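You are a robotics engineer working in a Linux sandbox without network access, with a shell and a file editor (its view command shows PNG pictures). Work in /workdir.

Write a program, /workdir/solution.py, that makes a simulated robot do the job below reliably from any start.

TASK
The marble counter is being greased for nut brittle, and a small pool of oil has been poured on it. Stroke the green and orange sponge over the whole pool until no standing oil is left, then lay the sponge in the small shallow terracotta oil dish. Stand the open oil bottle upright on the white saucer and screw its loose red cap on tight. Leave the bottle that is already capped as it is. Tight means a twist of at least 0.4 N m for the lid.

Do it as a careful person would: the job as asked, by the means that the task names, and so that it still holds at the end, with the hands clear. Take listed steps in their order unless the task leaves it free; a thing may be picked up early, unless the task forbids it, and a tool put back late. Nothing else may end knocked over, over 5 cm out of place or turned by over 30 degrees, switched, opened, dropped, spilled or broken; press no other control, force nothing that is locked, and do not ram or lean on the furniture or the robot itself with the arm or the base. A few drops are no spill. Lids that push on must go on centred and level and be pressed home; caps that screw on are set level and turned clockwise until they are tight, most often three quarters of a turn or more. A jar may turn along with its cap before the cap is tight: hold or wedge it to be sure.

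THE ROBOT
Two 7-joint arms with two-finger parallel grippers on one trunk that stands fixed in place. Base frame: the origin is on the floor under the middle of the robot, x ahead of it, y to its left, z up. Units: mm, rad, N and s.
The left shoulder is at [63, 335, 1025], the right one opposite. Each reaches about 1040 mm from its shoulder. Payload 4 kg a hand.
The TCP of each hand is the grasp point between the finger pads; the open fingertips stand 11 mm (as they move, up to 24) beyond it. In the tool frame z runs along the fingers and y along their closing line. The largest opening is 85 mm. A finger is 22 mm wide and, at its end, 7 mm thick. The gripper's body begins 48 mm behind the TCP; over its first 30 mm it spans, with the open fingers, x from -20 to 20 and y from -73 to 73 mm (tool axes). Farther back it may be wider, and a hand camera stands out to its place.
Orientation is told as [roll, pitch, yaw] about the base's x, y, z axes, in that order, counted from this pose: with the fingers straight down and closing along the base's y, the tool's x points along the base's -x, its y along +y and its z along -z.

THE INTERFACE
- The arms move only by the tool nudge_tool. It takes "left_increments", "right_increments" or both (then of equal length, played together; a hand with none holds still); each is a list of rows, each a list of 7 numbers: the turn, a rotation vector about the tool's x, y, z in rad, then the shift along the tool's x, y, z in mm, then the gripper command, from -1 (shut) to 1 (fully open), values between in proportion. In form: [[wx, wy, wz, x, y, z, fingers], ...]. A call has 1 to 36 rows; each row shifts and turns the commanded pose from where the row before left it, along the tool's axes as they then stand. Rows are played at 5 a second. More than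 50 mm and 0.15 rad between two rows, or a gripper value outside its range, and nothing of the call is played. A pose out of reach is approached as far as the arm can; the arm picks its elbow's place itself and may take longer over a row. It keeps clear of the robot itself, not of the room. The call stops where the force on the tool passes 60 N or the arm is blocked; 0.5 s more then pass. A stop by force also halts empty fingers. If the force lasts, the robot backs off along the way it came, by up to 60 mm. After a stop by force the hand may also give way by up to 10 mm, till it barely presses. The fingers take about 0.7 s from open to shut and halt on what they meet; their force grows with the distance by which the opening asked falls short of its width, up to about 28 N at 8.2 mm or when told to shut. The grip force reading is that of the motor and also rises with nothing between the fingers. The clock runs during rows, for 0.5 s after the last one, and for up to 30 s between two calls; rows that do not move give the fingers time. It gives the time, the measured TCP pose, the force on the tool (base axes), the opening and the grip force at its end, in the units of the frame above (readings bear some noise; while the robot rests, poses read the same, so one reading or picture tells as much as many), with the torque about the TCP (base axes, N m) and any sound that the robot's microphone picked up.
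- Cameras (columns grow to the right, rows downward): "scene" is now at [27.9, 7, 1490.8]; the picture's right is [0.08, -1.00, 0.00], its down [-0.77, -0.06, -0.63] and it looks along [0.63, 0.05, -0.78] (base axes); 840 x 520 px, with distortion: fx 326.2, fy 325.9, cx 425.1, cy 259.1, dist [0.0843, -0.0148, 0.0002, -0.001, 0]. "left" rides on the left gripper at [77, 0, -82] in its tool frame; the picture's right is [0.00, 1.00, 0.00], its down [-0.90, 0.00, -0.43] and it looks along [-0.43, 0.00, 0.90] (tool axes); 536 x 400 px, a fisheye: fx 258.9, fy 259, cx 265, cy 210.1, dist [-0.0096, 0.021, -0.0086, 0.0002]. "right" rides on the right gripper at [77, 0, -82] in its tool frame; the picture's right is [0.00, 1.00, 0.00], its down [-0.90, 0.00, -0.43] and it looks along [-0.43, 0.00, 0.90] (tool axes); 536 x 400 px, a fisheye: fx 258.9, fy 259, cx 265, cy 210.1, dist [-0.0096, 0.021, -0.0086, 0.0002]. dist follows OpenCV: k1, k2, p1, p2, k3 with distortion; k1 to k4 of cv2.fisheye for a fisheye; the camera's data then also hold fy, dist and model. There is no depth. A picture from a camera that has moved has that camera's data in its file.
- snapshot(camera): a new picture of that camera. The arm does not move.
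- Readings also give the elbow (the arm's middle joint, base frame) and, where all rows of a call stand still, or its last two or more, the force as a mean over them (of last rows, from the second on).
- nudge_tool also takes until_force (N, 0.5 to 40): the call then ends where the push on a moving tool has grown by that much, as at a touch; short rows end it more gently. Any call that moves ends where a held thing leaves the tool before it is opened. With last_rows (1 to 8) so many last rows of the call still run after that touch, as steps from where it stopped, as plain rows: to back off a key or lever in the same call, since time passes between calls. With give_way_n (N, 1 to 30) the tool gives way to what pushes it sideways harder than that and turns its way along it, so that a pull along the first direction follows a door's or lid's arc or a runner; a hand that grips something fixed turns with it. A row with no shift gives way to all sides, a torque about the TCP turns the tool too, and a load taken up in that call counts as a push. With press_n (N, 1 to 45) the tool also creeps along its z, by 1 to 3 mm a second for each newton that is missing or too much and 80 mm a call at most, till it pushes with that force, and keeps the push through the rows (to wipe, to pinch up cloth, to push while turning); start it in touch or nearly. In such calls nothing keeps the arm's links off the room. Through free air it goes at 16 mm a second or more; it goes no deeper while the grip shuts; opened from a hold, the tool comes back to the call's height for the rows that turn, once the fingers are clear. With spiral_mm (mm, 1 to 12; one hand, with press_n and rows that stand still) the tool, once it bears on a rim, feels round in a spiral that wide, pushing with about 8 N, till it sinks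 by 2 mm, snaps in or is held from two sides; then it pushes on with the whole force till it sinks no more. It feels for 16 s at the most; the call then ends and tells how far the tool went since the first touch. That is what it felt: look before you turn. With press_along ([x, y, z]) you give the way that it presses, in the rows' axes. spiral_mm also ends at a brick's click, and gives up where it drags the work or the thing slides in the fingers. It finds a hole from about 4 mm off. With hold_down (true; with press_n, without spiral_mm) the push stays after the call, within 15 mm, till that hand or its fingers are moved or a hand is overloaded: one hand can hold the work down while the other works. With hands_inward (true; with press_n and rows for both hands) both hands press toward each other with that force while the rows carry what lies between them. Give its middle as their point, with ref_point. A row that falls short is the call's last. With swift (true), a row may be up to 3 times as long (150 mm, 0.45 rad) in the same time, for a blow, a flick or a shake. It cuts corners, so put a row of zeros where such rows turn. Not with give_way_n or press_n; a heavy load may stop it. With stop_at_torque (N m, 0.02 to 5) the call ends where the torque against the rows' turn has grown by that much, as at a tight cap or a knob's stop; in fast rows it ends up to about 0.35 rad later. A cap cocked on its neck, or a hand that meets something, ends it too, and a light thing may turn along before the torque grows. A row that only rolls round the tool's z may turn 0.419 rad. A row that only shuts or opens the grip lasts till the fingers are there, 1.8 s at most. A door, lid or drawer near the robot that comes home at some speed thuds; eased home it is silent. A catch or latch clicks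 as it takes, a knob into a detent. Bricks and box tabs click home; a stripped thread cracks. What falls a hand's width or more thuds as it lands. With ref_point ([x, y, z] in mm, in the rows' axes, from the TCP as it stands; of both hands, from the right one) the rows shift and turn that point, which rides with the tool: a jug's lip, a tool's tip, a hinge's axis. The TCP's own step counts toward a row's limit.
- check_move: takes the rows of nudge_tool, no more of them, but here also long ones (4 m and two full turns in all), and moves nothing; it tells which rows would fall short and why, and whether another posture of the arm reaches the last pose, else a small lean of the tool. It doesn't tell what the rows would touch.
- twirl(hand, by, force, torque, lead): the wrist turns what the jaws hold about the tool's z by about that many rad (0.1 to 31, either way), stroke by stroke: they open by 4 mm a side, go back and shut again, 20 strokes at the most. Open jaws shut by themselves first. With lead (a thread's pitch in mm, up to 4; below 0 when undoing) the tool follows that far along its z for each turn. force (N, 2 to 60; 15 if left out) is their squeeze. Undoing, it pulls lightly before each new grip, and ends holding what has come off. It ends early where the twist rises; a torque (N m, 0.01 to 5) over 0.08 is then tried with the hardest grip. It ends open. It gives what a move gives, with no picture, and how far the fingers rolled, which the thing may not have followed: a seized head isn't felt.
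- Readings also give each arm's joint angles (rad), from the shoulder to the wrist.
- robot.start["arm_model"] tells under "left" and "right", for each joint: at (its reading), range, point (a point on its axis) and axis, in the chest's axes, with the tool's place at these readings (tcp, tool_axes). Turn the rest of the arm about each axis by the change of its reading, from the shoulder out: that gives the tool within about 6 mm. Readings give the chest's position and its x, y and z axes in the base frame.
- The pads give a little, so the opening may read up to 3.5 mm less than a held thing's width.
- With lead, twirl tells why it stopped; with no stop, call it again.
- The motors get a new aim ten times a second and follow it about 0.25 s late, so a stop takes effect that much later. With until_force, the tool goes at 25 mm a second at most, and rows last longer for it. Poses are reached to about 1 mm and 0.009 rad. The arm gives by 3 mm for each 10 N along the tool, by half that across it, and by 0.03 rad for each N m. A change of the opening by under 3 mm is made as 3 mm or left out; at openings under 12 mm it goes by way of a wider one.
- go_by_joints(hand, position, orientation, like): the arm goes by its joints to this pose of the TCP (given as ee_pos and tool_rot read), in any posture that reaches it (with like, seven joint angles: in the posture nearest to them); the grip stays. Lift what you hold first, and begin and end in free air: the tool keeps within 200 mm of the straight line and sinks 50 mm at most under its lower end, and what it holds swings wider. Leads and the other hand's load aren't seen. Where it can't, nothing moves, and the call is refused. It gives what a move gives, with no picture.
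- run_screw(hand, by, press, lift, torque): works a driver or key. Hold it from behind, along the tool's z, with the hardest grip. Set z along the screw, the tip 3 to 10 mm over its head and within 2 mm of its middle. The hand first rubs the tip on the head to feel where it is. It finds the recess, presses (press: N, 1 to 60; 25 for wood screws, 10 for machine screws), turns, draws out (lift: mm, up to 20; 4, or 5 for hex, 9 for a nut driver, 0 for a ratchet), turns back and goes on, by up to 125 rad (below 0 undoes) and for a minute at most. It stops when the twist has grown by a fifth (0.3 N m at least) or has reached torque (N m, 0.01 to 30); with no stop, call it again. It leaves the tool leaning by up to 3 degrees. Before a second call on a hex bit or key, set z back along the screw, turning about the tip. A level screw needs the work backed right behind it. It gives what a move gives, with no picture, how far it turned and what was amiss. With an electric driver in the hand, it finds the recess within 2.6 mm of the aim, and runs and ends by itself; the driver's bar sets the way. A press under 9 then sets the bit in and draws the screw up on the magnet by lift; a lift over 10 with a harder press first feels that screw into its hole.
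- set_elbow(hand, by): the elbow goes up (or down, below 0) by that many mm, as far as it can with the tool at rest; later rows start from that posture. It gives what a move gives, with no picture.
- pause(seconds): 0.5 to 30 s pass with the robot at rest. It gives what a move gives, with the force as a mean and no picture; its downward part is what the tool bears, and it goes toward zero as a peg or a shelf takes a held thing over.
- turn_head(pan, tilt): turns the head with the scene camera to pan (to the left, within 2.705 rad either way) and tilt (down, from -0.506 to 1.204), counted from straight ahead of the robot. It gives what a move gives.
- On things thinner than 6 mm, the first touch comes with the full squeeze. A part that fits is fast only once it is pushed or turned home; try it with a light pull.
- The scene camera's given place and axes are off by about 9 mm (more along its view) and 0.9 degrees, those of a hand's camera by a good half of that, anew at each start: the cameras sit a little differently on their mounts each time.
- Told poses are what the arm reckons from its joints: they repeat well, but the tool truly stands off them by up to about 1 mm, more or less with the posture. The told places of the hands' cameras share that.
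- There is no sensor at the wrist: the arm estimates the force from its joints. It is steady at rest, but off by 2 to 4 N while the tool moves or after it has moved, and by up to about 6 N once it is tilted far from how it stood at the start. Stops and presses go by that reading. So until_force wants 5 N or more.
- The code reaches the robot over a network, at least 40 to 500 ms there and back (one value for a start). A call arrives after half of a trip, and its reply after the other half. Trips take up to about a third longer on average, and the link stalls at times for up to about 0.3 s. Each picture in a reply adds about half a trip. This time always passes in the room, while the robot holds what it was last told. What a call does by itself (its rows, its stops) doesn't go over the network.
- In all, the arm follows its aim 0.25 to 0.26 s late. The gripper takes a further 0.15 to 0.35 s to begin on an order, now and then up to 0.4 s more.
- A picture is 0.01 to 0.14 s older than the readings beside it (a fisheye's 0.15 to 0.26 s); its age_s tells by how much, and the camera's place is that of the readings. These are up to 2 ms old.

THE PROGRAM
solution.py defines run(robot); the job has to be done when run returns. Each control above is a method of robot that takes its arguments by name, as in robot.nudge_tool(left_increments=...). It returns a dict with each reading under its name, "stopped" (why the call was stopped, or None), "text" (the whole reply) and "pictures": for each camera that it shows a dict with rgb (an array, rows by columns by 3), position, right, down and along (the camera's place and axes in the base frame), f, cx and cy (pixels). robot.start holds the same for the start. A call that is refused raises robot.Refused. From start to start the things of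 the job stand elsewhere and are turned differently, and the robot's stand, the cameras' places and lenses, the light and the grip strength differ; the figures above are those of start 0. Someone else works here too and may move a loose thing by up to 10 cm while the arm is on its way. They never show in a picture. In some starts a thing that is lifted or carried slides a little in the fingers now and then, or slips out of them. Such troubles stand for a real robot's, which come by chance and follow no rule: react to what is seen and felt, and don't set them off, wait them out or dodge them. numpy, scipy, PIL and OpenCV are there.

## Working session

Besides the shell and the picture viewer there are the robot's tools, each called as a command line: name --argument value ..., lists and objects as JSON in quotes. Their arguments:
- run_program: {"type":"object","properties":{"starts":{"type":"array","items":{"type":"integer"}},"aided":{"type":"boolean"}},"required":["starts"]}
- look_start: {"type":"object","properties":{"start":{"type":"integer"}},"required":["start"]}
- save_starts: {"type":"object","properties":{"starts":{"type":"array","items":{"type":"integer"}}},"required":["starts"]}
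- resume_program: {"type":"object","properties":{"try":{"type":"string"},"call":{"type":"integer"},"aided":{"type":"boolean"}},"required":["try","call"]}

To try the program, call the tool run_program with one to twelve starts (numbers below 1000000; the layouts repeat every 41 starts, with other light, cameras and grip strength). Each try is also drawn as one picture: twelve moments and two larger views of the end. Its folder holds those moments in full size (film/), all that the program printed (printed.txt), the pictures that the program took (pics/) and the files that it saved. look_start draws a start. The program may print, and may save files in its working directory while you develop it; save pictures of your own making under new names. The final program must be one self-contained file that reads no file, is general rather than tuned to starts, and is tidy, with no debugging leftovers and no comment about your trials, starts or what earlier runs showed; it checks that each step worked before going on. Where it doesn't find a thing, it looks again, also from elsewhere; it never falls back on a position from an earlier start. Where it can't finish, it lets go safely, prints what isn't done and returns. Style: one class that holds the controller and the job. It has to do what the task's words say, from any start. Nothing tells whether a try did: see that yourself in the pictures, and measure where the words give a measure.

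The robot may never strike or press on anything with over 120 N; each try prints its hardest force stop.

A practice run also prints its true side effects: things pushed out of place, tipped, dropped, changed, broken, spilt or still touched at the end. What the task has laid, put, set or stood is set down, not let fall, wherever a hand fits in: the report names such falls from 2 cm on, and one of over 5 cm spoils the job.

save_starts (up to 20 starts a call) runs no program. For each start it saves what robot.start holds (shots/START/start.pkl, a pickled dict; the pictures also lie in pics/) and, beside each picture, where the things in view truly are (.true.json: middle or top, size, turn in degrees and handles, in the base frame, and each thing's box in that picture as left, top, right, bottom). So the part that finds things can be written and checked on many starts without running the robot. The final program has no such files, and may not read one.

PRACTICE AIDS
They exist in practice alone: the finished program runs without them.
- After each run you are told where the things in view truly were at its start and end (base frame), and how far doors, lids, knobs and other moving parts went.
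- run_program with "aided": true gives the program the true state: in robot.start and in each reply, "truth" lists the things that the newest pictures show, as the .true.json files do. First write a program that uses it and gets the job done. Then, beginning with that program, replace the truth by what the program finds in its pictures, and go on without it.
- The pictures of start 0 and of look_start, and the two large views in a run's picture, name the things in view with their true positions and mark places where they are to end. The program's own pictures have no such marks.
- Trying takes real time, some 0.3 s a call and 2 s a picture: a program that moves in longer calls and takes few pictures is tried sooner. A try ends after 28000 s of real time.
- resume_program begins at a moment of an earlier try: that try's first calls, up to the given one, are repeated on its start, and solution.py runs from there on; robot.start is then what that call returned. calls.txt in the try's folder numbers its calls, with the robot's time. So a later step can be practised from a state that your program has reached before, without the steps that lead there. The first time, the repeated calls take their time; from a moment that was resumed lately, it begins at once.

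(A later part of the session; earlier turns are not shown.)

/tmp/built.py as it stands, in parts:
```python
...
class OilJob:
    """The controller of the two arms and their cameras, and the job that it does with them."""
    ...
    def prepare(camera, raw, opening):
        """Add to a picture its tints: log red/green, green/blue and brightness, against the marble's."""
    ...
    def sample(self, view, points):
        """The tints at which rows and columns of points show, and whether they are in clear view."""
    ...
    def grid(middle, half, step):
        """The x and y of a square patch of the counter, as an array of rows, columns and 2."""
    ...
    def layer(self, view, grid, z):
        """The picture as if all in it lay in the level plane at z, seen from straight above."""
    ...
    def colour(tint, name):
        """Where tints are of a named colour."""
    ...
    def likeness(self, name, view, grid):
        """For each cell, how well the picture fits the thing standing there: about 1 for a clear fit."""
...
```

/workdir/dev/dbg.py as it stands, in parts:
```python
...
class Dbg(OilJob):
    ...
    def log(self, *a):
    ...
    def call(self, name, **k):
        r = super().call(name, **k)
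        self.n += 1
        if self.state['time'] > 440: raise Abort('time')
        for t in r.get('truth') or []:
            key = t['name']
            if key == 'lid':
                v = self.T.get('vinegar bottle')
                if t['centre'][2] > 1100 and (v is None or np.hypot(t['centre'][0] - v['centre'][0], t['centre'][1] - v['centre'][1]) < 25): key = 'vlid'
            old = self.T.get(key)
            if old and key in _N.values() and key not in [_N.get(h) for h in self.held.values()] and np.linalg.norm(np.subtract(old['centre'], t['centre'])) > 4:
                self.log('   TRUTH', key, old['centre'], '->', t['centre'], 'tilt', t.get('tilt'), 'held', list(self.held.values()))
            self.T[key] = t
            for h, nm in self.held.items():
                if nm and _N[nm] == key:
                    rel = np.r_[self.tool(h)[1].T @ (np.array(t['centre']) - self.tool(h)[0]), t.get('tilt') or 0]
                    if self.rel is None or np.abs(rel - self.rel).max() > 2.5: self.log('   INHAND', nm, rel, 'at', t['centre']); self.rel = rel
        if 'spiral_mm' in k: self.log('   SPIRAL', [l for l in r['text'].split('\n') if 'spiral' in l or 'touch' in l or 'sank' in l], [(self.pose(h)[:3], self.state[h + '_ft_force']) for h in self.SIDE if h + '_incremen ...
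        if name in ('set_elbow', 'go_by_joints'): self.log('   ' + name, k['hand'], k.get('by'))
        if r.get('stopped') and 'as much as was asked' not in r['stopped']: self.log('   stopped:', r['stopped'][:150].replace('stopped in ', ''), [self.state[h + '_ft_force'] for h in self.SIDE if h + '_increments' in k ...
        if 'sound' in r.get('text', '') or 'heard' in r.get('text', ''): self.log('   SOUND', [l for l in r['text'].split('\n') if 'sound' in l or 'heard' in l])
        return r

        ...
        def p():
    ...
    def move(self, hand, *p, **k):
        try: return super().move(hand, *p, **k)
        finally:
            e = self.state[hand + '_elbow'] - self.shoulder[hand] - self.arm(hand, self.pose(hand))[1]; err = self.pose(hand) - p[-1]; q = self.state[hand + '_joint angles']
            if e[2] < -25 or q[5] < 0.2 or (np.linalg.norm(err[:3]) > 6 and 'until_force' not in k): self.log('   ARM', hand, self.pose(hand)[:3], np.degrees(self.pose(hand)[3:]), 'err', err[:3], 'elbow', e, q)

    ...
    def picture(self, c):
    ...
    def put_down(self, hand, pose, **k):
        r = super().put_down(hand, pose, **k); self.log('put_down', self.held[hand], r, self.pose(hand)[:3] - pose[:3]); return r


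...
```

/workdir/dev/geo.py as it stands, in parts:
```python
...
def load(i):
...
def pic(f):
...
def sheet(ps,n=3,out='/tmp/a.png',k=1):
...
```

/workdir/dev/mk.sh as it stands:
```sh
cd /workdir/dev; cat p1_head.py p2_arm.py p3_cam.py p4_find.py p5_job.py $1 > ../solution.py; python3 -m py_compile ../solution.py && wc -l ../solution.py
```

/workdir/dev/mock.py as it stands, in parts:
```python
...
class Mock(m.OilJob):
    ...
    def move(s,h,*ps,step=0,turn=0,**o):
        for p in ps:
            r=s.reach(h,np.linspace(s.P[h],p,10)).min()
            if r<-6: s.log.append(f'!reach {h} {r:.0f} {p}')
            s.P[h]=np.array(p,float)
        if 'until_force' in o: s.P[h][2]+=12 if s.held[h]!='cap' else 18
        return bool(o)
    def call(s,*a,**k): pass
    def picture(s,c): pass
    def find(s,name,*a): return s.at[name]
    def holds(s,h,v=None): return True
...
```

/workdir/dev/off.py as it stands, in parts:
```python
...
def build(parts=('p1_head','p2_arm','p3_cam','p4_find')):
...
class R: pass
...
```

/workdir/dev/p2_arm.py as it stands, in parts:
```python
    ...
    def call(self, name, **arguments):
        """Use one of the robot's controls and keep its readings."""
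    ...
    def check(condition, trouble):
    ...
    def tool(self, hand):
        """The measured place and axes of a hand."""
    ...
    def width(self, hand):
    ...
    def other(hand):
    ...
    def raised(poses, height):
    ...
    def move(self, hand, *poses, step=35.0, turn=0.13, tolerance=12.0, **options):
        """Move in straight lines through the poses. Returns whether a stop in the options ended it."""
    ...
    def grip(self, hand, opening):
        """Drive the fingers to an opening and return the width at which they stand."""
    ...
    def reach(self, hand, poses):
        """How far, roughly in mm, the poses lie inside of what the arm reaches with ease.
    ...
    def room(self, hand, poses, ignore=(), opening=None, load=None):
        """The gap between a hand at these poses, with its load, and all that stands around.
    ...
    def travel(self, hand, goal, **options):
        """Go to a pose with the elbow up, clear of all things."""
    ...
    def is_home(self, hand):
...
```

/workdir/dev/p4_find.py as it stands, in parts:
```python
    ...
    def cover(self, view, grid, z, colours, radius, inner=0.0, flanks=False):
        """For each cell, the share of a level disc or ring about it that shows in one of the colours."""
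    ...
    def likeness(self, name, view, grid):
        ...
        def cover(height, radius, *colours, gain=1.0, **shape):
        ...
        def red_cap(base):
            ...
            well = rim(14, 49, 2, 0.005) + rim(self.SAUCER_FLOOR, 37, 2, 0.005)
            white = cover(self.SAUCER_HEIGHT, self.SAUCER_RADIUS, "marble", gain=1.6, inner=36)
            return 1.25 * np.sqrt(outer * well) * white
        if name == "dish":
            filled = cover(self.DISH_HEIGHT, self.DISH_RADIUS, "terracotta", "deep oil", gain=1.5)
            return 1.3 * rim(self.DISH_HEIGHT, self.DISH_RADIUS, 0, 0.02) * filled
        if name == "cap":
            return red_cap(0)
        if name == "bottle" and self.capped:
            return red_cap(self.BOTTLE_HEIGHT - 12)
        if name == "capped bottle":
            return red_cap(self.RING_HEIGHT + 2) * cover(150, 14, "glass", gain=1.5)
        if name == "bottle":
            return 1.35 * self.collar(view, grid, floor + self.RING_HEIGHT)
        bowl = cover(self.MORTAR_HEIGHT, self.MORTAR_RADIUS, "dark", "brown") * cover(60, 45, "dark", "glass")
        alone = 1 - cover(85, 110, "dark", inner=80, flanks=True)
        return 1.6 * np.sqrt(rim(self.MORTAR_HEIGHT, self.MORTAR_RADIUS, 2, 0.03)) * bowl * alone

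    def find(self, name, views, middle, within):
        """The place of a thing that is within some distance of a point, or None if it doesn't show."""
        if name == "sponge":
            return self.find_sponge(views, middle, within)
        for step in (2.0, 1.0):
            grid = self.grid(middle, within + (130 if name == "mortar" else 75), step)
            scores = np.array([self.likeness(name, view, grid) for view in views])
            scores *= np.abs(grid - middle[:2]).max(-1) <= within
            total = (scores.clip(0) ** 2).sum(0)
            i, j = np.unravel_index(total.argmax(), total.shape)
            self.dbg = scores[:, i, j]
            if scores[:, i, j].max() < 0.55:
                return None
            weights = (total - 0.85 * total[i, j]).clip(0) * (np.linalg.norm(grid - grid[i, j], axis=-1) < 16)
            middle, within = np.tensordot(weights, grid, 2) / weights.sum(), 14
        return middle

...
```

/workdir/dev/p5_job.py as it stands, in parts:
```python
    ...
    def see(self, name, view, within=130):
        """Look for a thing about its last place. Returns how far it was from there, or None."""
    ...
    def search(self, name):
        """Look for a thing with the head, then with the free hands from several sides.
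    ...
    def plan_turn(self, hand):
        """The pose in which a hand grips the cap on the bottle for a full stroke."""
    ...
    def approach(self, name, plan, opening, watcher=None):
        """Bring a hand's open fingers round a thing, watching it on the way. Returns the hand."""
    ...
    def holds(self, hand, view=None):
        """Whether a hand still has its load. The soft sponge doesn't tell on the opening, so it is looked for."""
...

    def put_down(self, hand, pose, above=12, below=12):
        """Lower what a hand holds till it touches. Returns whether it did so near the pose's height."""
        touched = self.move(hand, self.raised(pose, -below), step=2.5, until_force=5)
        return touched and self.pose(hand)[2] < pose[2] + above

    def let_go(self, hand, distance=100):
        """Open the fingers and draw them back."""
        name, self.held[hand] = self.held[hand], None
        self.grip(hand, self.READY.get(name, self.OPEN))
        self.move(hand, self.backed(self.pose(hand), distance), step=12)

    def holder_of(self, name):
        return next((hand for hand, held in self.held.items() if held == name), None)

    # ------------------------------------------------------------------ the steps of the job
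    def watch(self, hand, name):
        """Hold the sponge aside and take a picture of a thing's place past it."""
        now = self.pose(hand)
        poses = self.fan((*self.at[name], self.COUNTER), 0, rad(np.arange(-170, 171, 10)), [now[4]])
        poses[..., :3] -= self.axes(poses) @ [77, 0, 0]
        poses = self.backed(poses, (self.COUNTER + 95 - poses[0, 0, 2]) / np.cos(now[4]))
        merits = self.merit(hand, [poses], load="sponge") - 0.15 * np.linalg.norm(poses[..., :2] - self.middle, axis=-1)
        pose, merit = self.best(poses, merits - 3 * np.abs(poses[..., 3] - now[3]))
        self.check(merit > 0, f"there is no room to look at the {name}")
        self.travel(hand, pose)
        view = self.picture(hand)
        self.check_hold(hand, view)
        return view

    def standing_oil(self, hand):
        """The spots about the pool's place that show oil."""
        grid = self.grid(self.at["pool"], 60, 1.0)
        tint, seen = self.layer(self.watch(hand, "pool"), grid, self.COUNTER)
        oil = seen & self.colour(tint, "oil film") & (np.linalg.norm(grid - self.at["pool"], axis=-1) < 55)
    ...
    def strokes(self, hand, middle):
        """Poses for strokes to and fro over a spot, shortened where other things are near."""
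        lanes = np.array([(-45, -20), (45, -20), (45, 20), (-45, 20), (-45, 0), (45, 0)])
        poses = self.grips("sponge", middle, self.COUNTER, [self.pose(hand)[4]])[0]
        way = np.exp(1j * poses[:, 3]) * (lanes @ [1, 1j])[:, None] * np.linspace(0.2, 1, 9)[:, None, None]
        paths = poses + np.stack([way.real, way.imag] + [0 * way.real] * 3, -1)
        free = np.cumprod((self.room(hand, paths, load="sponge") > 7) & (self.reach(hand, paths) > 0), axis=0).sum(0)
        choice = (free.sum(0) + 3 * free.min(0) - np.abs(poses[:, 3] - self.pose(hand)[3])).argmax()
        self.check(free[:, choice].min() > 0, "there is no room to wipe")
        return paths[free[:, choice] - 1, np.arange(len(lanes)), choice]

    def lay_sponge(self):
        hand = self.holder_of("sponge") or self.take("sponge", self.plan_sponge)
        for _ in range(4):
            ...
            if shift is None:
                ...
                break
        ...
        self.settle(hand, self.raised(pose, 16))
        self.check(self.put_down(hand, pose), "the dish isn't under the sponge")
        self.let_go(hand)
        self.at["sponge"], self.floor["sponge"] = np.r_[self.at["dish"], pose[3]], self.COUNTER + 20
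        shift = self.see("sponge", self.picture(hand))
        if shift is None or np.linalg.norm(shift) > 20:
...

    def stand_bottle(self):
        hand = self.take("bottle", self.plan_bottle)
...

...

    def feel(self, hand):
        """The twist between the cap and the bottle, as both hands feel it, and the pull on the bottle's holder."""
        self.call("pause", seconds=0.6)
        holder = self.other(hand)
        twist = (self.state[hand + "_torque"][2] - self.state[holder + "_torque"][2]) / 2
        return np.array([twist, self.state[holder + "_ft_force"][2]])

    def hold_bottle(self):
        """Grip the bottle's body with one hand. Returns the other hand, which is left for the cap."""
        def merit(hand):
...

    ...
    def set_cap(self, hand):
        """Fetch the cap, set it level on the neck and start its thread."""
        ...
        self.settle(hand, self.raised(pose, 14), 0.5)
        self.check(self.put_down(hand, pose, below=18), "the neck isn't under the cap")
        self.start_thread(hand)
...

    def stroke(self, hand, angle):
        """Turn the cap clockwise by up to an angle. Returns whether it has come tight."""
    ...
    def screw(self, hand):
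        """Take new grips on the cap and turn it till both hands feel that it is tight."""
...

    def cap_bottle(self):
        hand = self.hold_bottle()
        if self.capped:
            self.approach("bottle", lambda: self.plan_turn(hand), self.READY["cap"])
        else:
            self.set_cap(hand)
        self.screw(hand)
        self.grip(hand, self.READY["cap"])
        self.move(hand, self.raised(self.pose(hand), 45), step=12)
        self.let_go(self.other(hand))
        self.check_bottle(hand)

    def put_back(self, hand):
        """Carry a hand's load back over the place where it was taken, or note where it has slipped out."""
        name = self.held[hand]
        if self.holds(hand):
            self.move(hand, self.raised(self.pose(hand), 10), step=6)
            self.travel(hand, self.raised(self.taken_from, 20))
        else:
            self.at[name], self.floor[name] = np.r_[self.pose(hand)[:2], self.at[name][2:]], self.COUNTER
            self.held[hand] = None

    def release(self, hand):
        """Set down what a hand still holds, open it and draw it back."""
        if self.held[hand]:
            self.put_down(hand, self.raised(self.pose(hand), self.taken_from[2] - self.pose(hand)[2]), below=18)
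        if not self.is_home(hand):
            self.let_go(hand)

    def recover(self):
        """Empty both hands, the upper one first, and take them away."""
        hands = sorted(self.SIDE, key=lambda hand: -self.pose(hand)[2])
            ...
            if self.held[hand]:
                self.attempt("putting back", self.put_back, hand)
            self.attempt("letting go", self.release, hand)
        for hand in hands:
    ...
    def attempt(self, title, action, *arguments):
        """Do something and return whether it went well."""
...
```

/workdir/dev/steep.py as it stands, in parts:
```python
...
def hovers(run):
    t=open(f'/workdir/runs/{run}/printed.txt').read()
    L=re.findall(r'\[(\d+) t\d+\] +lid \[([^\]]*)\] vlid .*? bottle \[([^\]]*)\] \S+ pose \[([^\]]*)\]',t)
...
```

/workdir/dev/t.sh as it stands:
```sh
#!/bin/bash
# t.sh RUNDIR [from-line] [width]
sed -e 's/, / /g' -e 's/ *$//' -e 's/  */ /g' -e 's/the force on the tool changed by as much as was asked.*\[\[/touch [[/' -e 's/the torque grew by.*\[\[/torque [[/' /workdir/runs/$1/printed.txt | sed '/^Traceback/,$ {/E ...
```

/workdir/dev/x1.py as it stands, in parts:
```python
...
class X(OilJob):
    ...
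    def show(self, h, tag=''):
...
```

```bash
cd /workdir; dev/t.sh 019_start11 1 330
```

```text
[1 t287] SPIRAL ['the right tool went since the first touch: [0.8 -3.9 -9.5]' 'stopped in row 8 (right hand): it sank and bears again or is held from two sides; the commanded pose is now the measured one'] [(array([ 316. -98.5 1150. ]) [-0.9 -0.9 2.1])]
[1 t287] stopped: row 8 (right hand): it sank and bears again or is held from two sides; the commanded pose is now the measured one [[-0.9 -0.9 2.1]]
time: 286.8
left_ee_pos: [316.3 -94.0 1001.0]
left_tool_rot: [0.014 1.396 1.234]
left_ft_force: [-0.2 0.9 -0.6]
left_mean force: [0.62 1.5 -0.78]
left_torque: [-0.27 0.22 0.25]
left_grip_width: 67.2
left_grip_force: 36.9
left_joint angles: [0.602 0.716 0.337 2.075 -1.581 1.614 2.761]
left_elbow: [291.8 178.1 1341.0]
right_ee_pos: [316.0 -98.5 1150.0]
right_tool_rot: [0.0 0.061 -1.571]
right_ft_force: [-0.9 -0.9 2.1]
right_mean force: [-1.11 -0.1 7.36]
right_torque: [0.16 -0.2 -0.12]
right_grip_width: 31.5
right_grip_force: 37.0
right_joint angles: [0.417 0.054 -0.291 1.475 -0.03 1.574 0.862]
right_elbow: [81.8 -326.9 1445.0]
right joints allow a turn about the tool's z of: [3.84 -2.094]
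the right tool went since the first touch: [0.8 -3.9 -9.5]
chest position: [-0.0 -0.1 1024.9]
chest axes: [[1.0 0.0 0.0] [0.0 1.0 0.0] [0.0 0.0 1.0]]
head pan tilt: [0.0 0.75]
stopped in row 8 (right hand): it sank and bears again or is held from two sides; the commanded pose is now the measured one
[1 t287] [ 316. -98.5 1150. ] [[-0.9 -0.9 2.1] [-0.2 0.9 -0.6]] stopped in row 8 (right hand): it sank and bears again or i
[2 t288] feel -0.20 (-0.12 -0.28) pull -0.6 (1.4) [ 315.9 -98.5 1150. ] hd 1.57
[3 t292] [ 314.2 -97.7 1149.4] [[-3.1 1.0 -0.7] [2.0 0.2 -0.2]] None
[4 t293] [ 314.5 -97.6 1151.5] [[-2.9 0.0 -7.1] [1.8 0.4 3.3]] None
[5 t295] TRUTH oil bottle [316.0 -95.0 1036.0] -> [316.0 -96.0 1042.0] tilt 0 held [None 'cap']
[5 t295] [ 314.6 -97.8 1157.3] [[-0.8 -0.1 -3.5] [0.1 0.5 -1.2]] stopped in row 8 (right hand): the force on the tool changed
[7 t296] lid None vlid [317.0 -96.0 1139.0] bottle [317.0 -96.0 1042.0] 0 pose [ 315.1 -97.8 1157. ]
[8 t298] [ 315. -97.9 1157. ] [[-0.5 0.3 -0.5] [-0.5 0.3 -3.3]] None
[9 t302] [ 316.7 -93.2 1148.1] [[-1.7 0.7 0.0] [-0.5 0.0 -3.3]] None
[10 t303] [ 316.2 -93.2 1148.3] [[-1.3 -0.4 1.0] [-0.5 -0.5 -2.8]] None
[10 t303] grip right 0 -> 31.5 F 36.4 [ 316.2 -93.2 1148.3]
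[11 t305] feel -0.16 (-0.06 -0.26) pull -3.8 (1.6) [ 316.1 -93.3 1148.3] hd 2.09
[12 t311] [ 317.4 -93.8 1148. ] [[0.1 -1.6 -0.2] [-2.3 1.5 -3.6]] None
[13 t312] [ 316.3 -93.7 1147.7] [[-0.7 0.7 0.8] [-1.0 -0.6 -3.5]] None
[14 t316] [ 316.5 -93.6 1148. ] [[-0.3 -0.8 0.2] [-0.9 -0.6 -3.5]] None
[15 t318] [ 316.2 -93.6 1148. ] [[-1.0 -0.9 0.7] [-0.6 -0.9 -4.1]] None
[15 t318] grip right 0 -> 31.2 F 36.7 [ 316.2 -93.6 1148. ]
[16 t319] feel -0.30 (-0.12 -0.49) pull -4.0 (0.8) [ 316.2 -93.6 1148. ] hd 2.10
[17 t327] [ 317.4 -93.8 1147.5] [[1.0 -1.5 0.0] [-3.8 1.3 -1.5]] None
[18 t329] [ 316.2 -93.6 1148. ] [[-1.9 0.2 0.2] [-1.1 0.3 -2.6]] None
[19 t332] [ 316.8 -93.8 1148. ] [[-0.4 0.5 -0.6] [-0.8 0.4 -2.8]] None
[20 t334] [ 316.7 -93.8 1148.1] [[-1.5 0.6 -0.2] [-0.5 0.7 -3.2]] None
[20 t334] grip right 0 -> 31.2 F 37.4 [ 316.7 -93.8 1148.1]
[21 t335] feel -0.26 (-0.10 -0.42) pull -3.2 (-0.3) [ 316.6 -93.9 1148.2] hd 2.09
[22 t337] stopped: row 4 (right hand): torque [[-0.7 0.1 0.4]]
[22 t337] [ 316.8 -93.9 1148. ] [[-0.7 0.1 0.4] [0.8 1.7 -2.9]] stopped in row 4 (right hand): the torque grew by the amount
[23 t338] [ 316.3 -93.7 1147.8] [[-0.2 -1.3 0.9] [1.5 1.9 -3.0]] None
[24 t340] feel 0.33 (0.37 0.28) pull -3.2 (1.0) [ 316.4 -93.8 1147.9] hd 1.83
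[25 t341] [ 315.9 -93.9 1147.6] [[-0.7 -0.1 1.9] [1.2 1.6 -2.5]] None
[26 t342] feel 0.44 (0.55 0.33) pull -2.4 (1.8) [ 315.9 -94. 1147.7] hd 1.74
[28 t343] lid None vlid [316.0 -95.0 1136.0] bottle [316.0 -96.0 1041.0] 0 pose [ 316. -94. 1147.6]
```

```bash
cd /workdir/dev; export OMP_NUM_THREADS=1; python3 - <<'E'
s=open('p5_job.py').read()
def rep(old,new):
    global s
    assert s.count(old)==1,old
    s=s.replace(old,new)
def between(a,b,new):
    global s
    i=s.index(a); j=s.index(b,i); s=s[:i]+new+s[j:]
between('    def put_down(self','    def let_go(','''    def put_down(self, hand, pose, above=12, below=12):
        """Lower what a hand holds till it bears on something. Returns whether it does so near the pose's height."""
        free = self.state[hand + "_ft_force"][2]
        self.move(hand, self.raised(pose, -below), step=2.5, until_force=5)
        for _ in range(20):
            height = self.pose(hand)[2] - pose[2]
            if self.state[hand + "_ft_force"][2] > free + 6:
                return height < above
            if height < 1 - below:
                break
            self.move(hand, self.raised(self.pose(hand), -2), step=1.1)
        return False

''')
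rep('''        self.check(self.put_down(hand, pose), "the dish isn't under the sponge")
''','''        self.move(hand, self.raised(pose, -4), step=2.5, until_force=5)
        self.check(self.pose(hand)[2] < pose[2] + 12, "something is in the way of the sponge")
''')
between('''        shift = self.see("sponge", self.picture(hand))''','    def stand_bottle','''        view = self.picture(hand)
        shift = self.see("sponge", view)
        around = self.cover(view, self.grid(self.at["sponge"], 60, 1.0), self.COUNTER + 18, ["terracotta", "red"], 48, 36)
        if shift is None or np.linalg.norm(shift) > 20 or around[60, 60] < 0.15:
            self.floor["sponge"] = self.COUNTER + 8
            self.check(False, "the sponge isn't in the dish")

''')
between('    def feel(self','    def hold_bottle','''    def feel(self, hand):
        """The twist and the pull between the cap and the bottle, as both hands feel them."""
        self.call("pause", seconds=0.6)
        holder = self.other(hand)
        twist = self.state[hand + "_torque"][2] - self.state[holder + "_torque"][2]
        pull = self.state[holder + "_ft_force"][2] - self.state[hand + "_ft_force"][2]
        return np.array([twist, pull]) / 2

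''')
between('''        self.check(self.put_down(hand, pose, below=18), "the neck''','    def stroke(self','''        free = self.feel(hand)
        self.check(self.put_down(hand, pose, above=13, below=18), "the neck isn't under the cap")
        self.start_thread(hand, free)

    def start_thread(self, hand, free):
        """Feel the cap down over the neck's rim, give it a first turn and try it with a light pull."""
        still, down = [[0, 0, 0, 0, 0, 0, -1]] * 8, (-self.tool(hand)[1][2]).tolist()
        self.call("nudge_tool", **{hand + "_increments": still}, press_n=9, press_along=down, spiral_mm=5)
        self.stroke(hand, self.STROKE / 2)
        self.check(26 < self.width(hand) < 36, "the cap isn't between the fingers")
        for lift in (3, 6, 9, 12):
            self.move(hand, self.raised(self.pose(hand), 3), step=1.6)
            if (self.feel(hand) - free)[1] > 3:
                self.move(hand, self.raised(self.pose(hand), -lift - 1), step=2)
                self.held[hand], self.capped = None, True
                return
        self.check(False, "the cap hasn't taken the thread")

''')
between('    def cap_bottle(self','''        self.screw(hand)''','''    def cap_bottle(self):
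        self.capped = self.find("cap on bottle", [self.picture("scene")], self.at["bottle"], 25) is not None
        if self.capped:
            self.at.pop("cap", None)
        elif "cap" not in self.at:
            self.search("cap")
        hand = self.hold_bottle()
        if self.capped:
            self.approach("bottle", lambda: self.plan_turn(hand), self.READY["cap"])
            free = self.feel(hand)
            self.grip(hand, 0)
            self.start_thread(hand, free)
        else:
            self.set_cap(hand)
            del self.at["cap"]
''')
between('    def put_back(self','    def recover(self','''    def put_back(self, hand):
        """Carry a hand's load back over the place where it was taken."""
        if self.held[hand] and self.holds(hand):
            self.move(hand, self.raised(self.pose(hand), 14), step=4)
            self.travel(hand, self.raised(self.taken_from, 20))

    def release(self, hand):
        """Set down what a hand still holds, or note where it has slipped out, and draw the hand back."""
        name, pose = self.held[hand], self.pose(hand)
        if name and self.holds(hand):
            self.put_down(hand, self.raised(pose, self.taken_from[2] - pose[2]), below=18)
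        elif name:
            self.floor[name] = self.COUNTER
        if name:
            self.at[name] = np.r_[pose[:2], self.at[name][2:]]
        if not self.is_home(hand):
            self.let_go(hand)

''')
rep('''            if self.held[hand]:
                self.attempt("putting back", self.put_back, hand)
''','''            self.attempt("putting back", self.put_back, hand)
''')
open('p5_job.py','w').write(s)
s=open('p4_find.py').read()
rep('''        if name == "bottle" and self.capped:
            return red_cap(self.BOTTLE_HEIGHT - 12)
''','''        if name == "cap on bottle" or name == "bottle" and self.capped:
            return red_cap(self.COUNTER + self.SAUCER_FLOOR + self.BOTTLE_HEIGHT - 12 - floor)
''')
open('p4_find.py','w').write(s)
E
python3 ev.py saucer | cut -c1-220
cat >> sp.py <<'E'
    g=j.grid(q,60,1.0); print('   around',j.cover(v,g,948,['terracotta','red'],48,36)[60,60], j.cover(v,g,948,['terracotta'],48,36)[60,60])
E
python3 sp.py | grep around
```

```text
saucer [(0.73, '6', 'left0', [588, 116]), (0.72, '6', 'right0', [588, 118]), (0.72, '17', 'left0', [628, 346]), (0.72, '1', 'right0', [404, 300])]
   0   -7.4,  2.0(1.23) |   1.4, -1.7(0.91 1.26 0.95 0.59) |   1.4, -0.8(0.32 1.17 1.28 0.05)
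   1    8.2, -0.3(1.12) |   1.9, -0.6(0.55 1.14 1.10 0.32) |   1.2,  0.1(0.32 1.00 1.25 0.14)
   17  24.8, -4.2(1.24) |  -0.2, -0.8(1.25 0.83 0.25 1.20) |   3.1, -0.7(0.76 1.20 1.33 0.33)
   6   -2.6,  2.3(1.20) |   1.1, -1.1(0.90 1.26 0.99 0.64) |   2.2, -0.2(0.38 1.19 1.26 0.00)
   8    3.5,  7.9(1.18) |   3.0, -1.1(0.61 1.27 1.16 0.35) |   4.2, -2.6(0.29 1.11 1.29 0.04)
   9  -16.1, 11.0(1.21) |   1.9,  0.9(0.90 1.01 0.63 0.67) |   1.0,  2.3(0.33 1.07 1.09 0.00)
   around 0.04791183 0.04759846
   around 0.10217049 0.10217049
   around 0.11313795 0.10519908
   around 0.100821525 0.09452048
   around 0.09709537 0.09396164
   around 0.09382252 0.06791279
```

```bash
cd /workdir/dev; export OMP_NUM_THREADS=1; cat > sp.py <<'E'
from off import *
from geo import *
import re
m=build(); ims=[]
for s in range(2,14):
    d=f'/workdir/runs/018_start{s}'
    txt=open(d+'/printed.txt').read()
    dish=np.array(re.findall(r"find dish \['[lr]'\] \[(.*?)\]",txt)[-1].split(),float)
    r=R(); r.start=load(s); j=m.OilJob(r)
    for cam in('left','right'): j.mount[cam]=np.array(re.findall(r'calib '+cam+r' \w+ \[(.*?)\]',txt)[-1].split(),float)
    j.floor['sponge']=950
    for f in sorted(glob.glob(d+'/pics/*[tr].png'))[14:]:
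        cam=f.split('_')[-1][:-4]; p=pic(f)
        if np.linalg.norm(p['position'][:2]-dish)>130: continue
        v=j.prepare(cam,p,85)
        if not j.colour(j.sample(v,np.array([[[*dish,980]]]))[0],'soaked').all(): continue
        q=j.find('sponge',[v],dish,60)
        if q is None: continue
        g=j.grid(q,60,1.0); t,_=j.layer(v,g,950)
        print(s,f[-13:],q[:2]-dish,j.dbg,[round(float(j.cover(v,g,950,c,54,40)[60,60]),2) for c in(['terracotta','red'],['terracotta','red','dark'],['marble'])], j.likeness('dish',v,j.grid(q,130,1.0))[120:141,120:141].max().round(2)); break
d='/workdir/runs/018_start8'
fs=sorted(glob.glob(d+'/pics/*left.png'))
ps=[pic(f) for f in fs]; ps=[p for p in ps if np.linalg.norm(p['position'][:2]-[391,-153])<330 and p['position'][1]>0 and abs(p['along'][1])>0.5]
sheet(ps[:2],2)
E
python3 sp.py
```

```text
2 /092_left.png [-0.9 -2.6] [7.] [0.17, 0.26, 0.05] 0.81
3 092_right.png [-0.8 -2.3] [6.8] [0.17, 0.29, 0.04] 0.79
4 092_right.png [-0.1 -3.2] [6.7] [0.13, 0.34, 0.03] 0.79
5 093_right.png [-1.1 -3.9] [6.4] [0.16, 0.34, 0.02] 0.83
6 /088_left.png [ 0.5 -1.3] [6.2] [0.16, 0.27, 0.04] 0.64
7 126_right.png [2.  0.2] [8.3] [0.17, 0.23, 0.05] 0.69
8 091_right.png [ 0.9 -1.8] [6.8] [0.14, 0.2, 0.06] 0.66
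9 092_right.png [-1.2 -0.1] [8.6] [0.15, 0.22, 0.07] 0.71
10 091_right.png [ 1.  -0.5] [7.4] [0.15, 0.26, 0.05] 0.66
11 /087_left.png [-1.2 -2.5] [10.2] [0.09, 0.19, 0.09] 0.43
12 /091_left.png [-0.7 -0.6] [7.4] [0.13, 0.23, 0.02] 0.68
13 090_right.png [ 1.6 -1.3] [7.7] [0.14, 0.25, 0.04] 0.65
```

View /tmp/a.png

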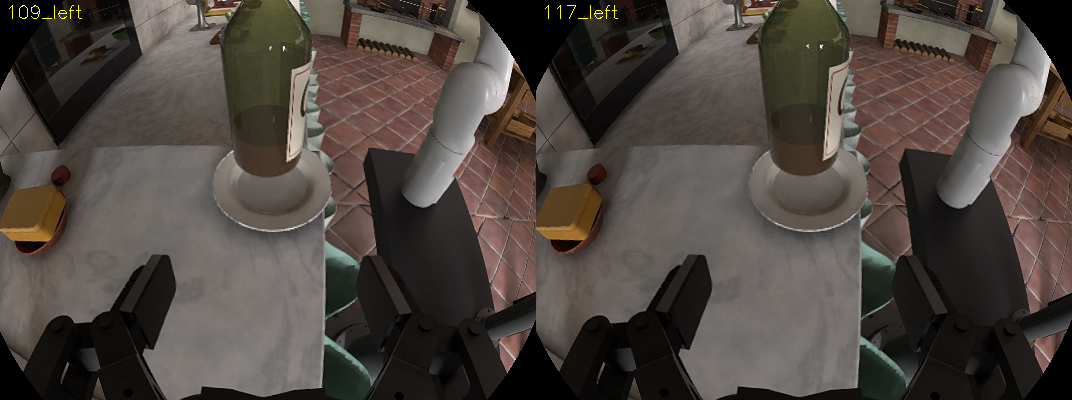

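```bash
cd /workdir/dev; export OMP_NUM_THREADS=1; python3 - <<'E'
def rep(old,new):
    global s
    assert s.count(old)==1,old
    s=s.replace(old,new)
s=open('p4_find.py').read()
rep('''            scores *= np.abs(grid - middle[:2]).max(-1) <= within
''','''            distance = np.abs(grid - middle[:2]).max(-1)
            scores *= (distance <= within) * np.where(distance <= 14, 1.25, 1)
''')
rep("self.dbg = scores[:, i, j]","self.dbg = scores[:, i, j] / np.where(distance <= 14, 1.25, 1)[i, j]")
rep('''"""The place of a thing that is within some distance of a point, or None if it doesn't show."""''','''"""The place of a thing that is within some distance of a point, or None if it doesn't show.

        Right at that point, where it is expected, a poorer fit will do.
        """''')
open('p4_find.py','w').write(s)
s=open('p5_job.py').read()
rep('''self.COUNTER + 18, ["terracotta", "red"], 48, 36)''','''self.COUNTER + 20, ["terracotta", "red"], 54, 40)''')
rep("around[60, 60] < 0.15","around[60, 60] < 0.04")
open('p5_job.py','w').write(s)
s=open('mock.py').read()
rep("    def find(s,name,*a): return s.at[name]","    def find(s,name,*a): return s.at.get(name)\n    def cover(s,*a): return np.ones((99,99))\n    def put_down(s,h,p,**k): s.P[h]=p.copy(); return True\n    def start_thread(s,h,f): s.held[h],s.capped=None,True")
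rep("        if 'until_force' in o: s.P[h][2]+=12 if s.held[h]!='cap' else 18\n","")
open('mock.py','w').write(s)
s=open('dbg.py').read()
rep("if e[2] < -25 or q[5] < 0.2","if e[2] < -110 or q[5] < 0.12")
rep("if name in ('set_elbow', 'go_by_joints')","if name in ('go_by_joints',)")
rep("r.get('stopped') and 'as much as was asked' not in r['stopped']","r.get('stopped') and 'as much as was asked' not in r['stopped'] and 'spiral_mm' not in k")
rep("[l for l in r['text'].split('\\n') if 'spiral' in l or 'touch' in l or 'sank' in l]","[l[-48:] for l in r['text'].split('\\n') if 'touch' in l], (r['stopped'] or '')[28:90]")
rep("self.log('put_down', self.held[hand], r, self.pose(hand)[:3] - pose[:3])","self.log('put_down', self.held[hand], r, self.pose(hand)[:3] - pose[:3], self.state[hand + '_ft_force'])")
open('dbg.py','w').write(s)
E
sh mk.sh dbg.py; python3 mock.py 0 3 4 | cut -c1-200; for sd in 1 2; do python3 mock.py $sd | grep "FAIL\|!reach" | cut -c1-260; done
```

```text
1292 ../solution.py
3 b[774. -17.] 9s sponge:r 31/10 m226 [sponge room8 up27 c348] bottle:r 70/66 m181 [bottle room26 up32 c524] bottle:r 90/80 m143 cap:l -30/30 m133 screw -10/18 m119
4 b[938.  53.] 10s sponge:r 74/5 m229 bottle:l -35/72 m124 [bottle room12 up67 c1800] bottle:l -100/80 m115 cap:r 0/6 m172 screw 130/0 m129
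1 moved saucer to [292.5 -89.9] b[830.  12.] 0s sponge:r 80/10 m205 FAIL there is no room to wipe
21 moved saucer to [343.   12.9] b[665.  27.] 0s sponge:l -42/0 m233 FAIL there is no room to wipe
0 moved saucer to [401.7   6.7] b[753.  29.] 0s sponge:l -101/15 m209 FAIL there is no room to wipe
25 moved saucer to [292.6 -39.5] b[711. -52.] 0s sponge:l -87/0 m229 FAIL there is no room to wipe
```

```bash
cd /workdir/dev; export OMP_NUM_THREADS=1; grep -n "def strokes" -A 11 p5_job.py; grep -n "distance <= 14" p4_find.py; python3 - <<'E'
s=open('p5_job.py').read()
old=s[s.index("        way = np.exp(1j * poses[:, 3])"):s.index("        choice = (free.sum(0)")]
new='''        share = np.linspace(0, 1, 11)[:, None, None]
        way = np.exp(1j * poses[:, 3]) * (lanes @ [1, 1j])[:, None] * share
        paths = poses + np.stack([way.real, way.imag] + [0 * way.real] * 3, -1)
        roomy = self.room(hand, paths, load="sponge") > np.minimum(7, 25 * share - 2)
        free = np.cumprod(roomy & (self.reach(hand, paths) > 0), axis=0).sum(0)
'''
open('p5_job.py','w').write(s.replace(old,new))
E
sh mk.sh dbg.py; python3 mock.py 1 1 21 | cut -c1-260; python3 mock.py 2 0 25 | cut -c1-260
```

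```text
331:    def strokes(self, hand, middle):
332-        """Poses for strokes to and fro over a spot, shortened where other things are near."""
333-        lanes = np.array([(-45, -20), (45, -20), (45, 20), (-45, 20), (-45, 0), (45, 0)])
334-        poses = self.grips("sponge", middle, self.COUNTER, [self.pose(hand)[4]])[0]
335-        way = np.exp(1j * poses[:, 3]) * (lanes @ [1, 1j])[:, None] * np.linspace(0.2, 1, 9)[:, None, None]
336-        paths = poses + np.stack([way.real, way.imag] + [0 * way.real] * 3, -1)
337-        free = np.cumprod((self.room(hand, paths, load="sponge") > 7) & (self.reach(hand, paths) > 0), axis=0).sum(0)
338-        choice = (free.sum(0) + 3 * free.min(0) - np.abs(poses[:, 3] - self.pose(hand)[3])).argmax()
339-        self.check(free[:, choice].min() > 0, "there is no room to wipe")
340-        return paths[free[:, choice] - 1, np.arange(len(lanes)), choice]
341-
342-    def lay_sponge(self):
110:            scores *= (distance <= within) * np.where(distance <= 14, 1.25, 1)
113:            self.dbg = scores[:, i, j] / np.where(distance <= 14, 1.25, 1)[i, j]
1294 ../solution.py
1 moved saucer to [292.5 -89.9] b[830.  12.] 11s sponge:r 80/10 m205 bottle:r 65/75 m140 [bottle room22 up68 c1581] bottle:l -140/80 m105 cap:r 0/0 m186 screw 90/0 m134
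21 moved saucer to [343.   12.9] b[665.  27.] 9s sponge:l -42/0 m233 bottle:r 80/63 m183 [bottle room25 up32 c428] bottle:r 100/80 m141 cap:l -30/15 m154 screw -30/0 m131
0 moved saucer to [401.7   6.7] b[753.  29.] 8s sponge:l -101/15 m209 bottle:l -60/66 m181 [bottle room26 up32 c477] bottle:r 90/80 m144 cap:l -20/18 m140 screw 0/3 m127
25 moved saucer to [292.6 -39.5] b[711. -52.] 8s sponge:l -87/0 m229 bottle:r 75/54 m178 [bottle room16 up32 c681] bottle:r 110/80 m138 cap:l -30/15 m158 screw -20/0 m133
```

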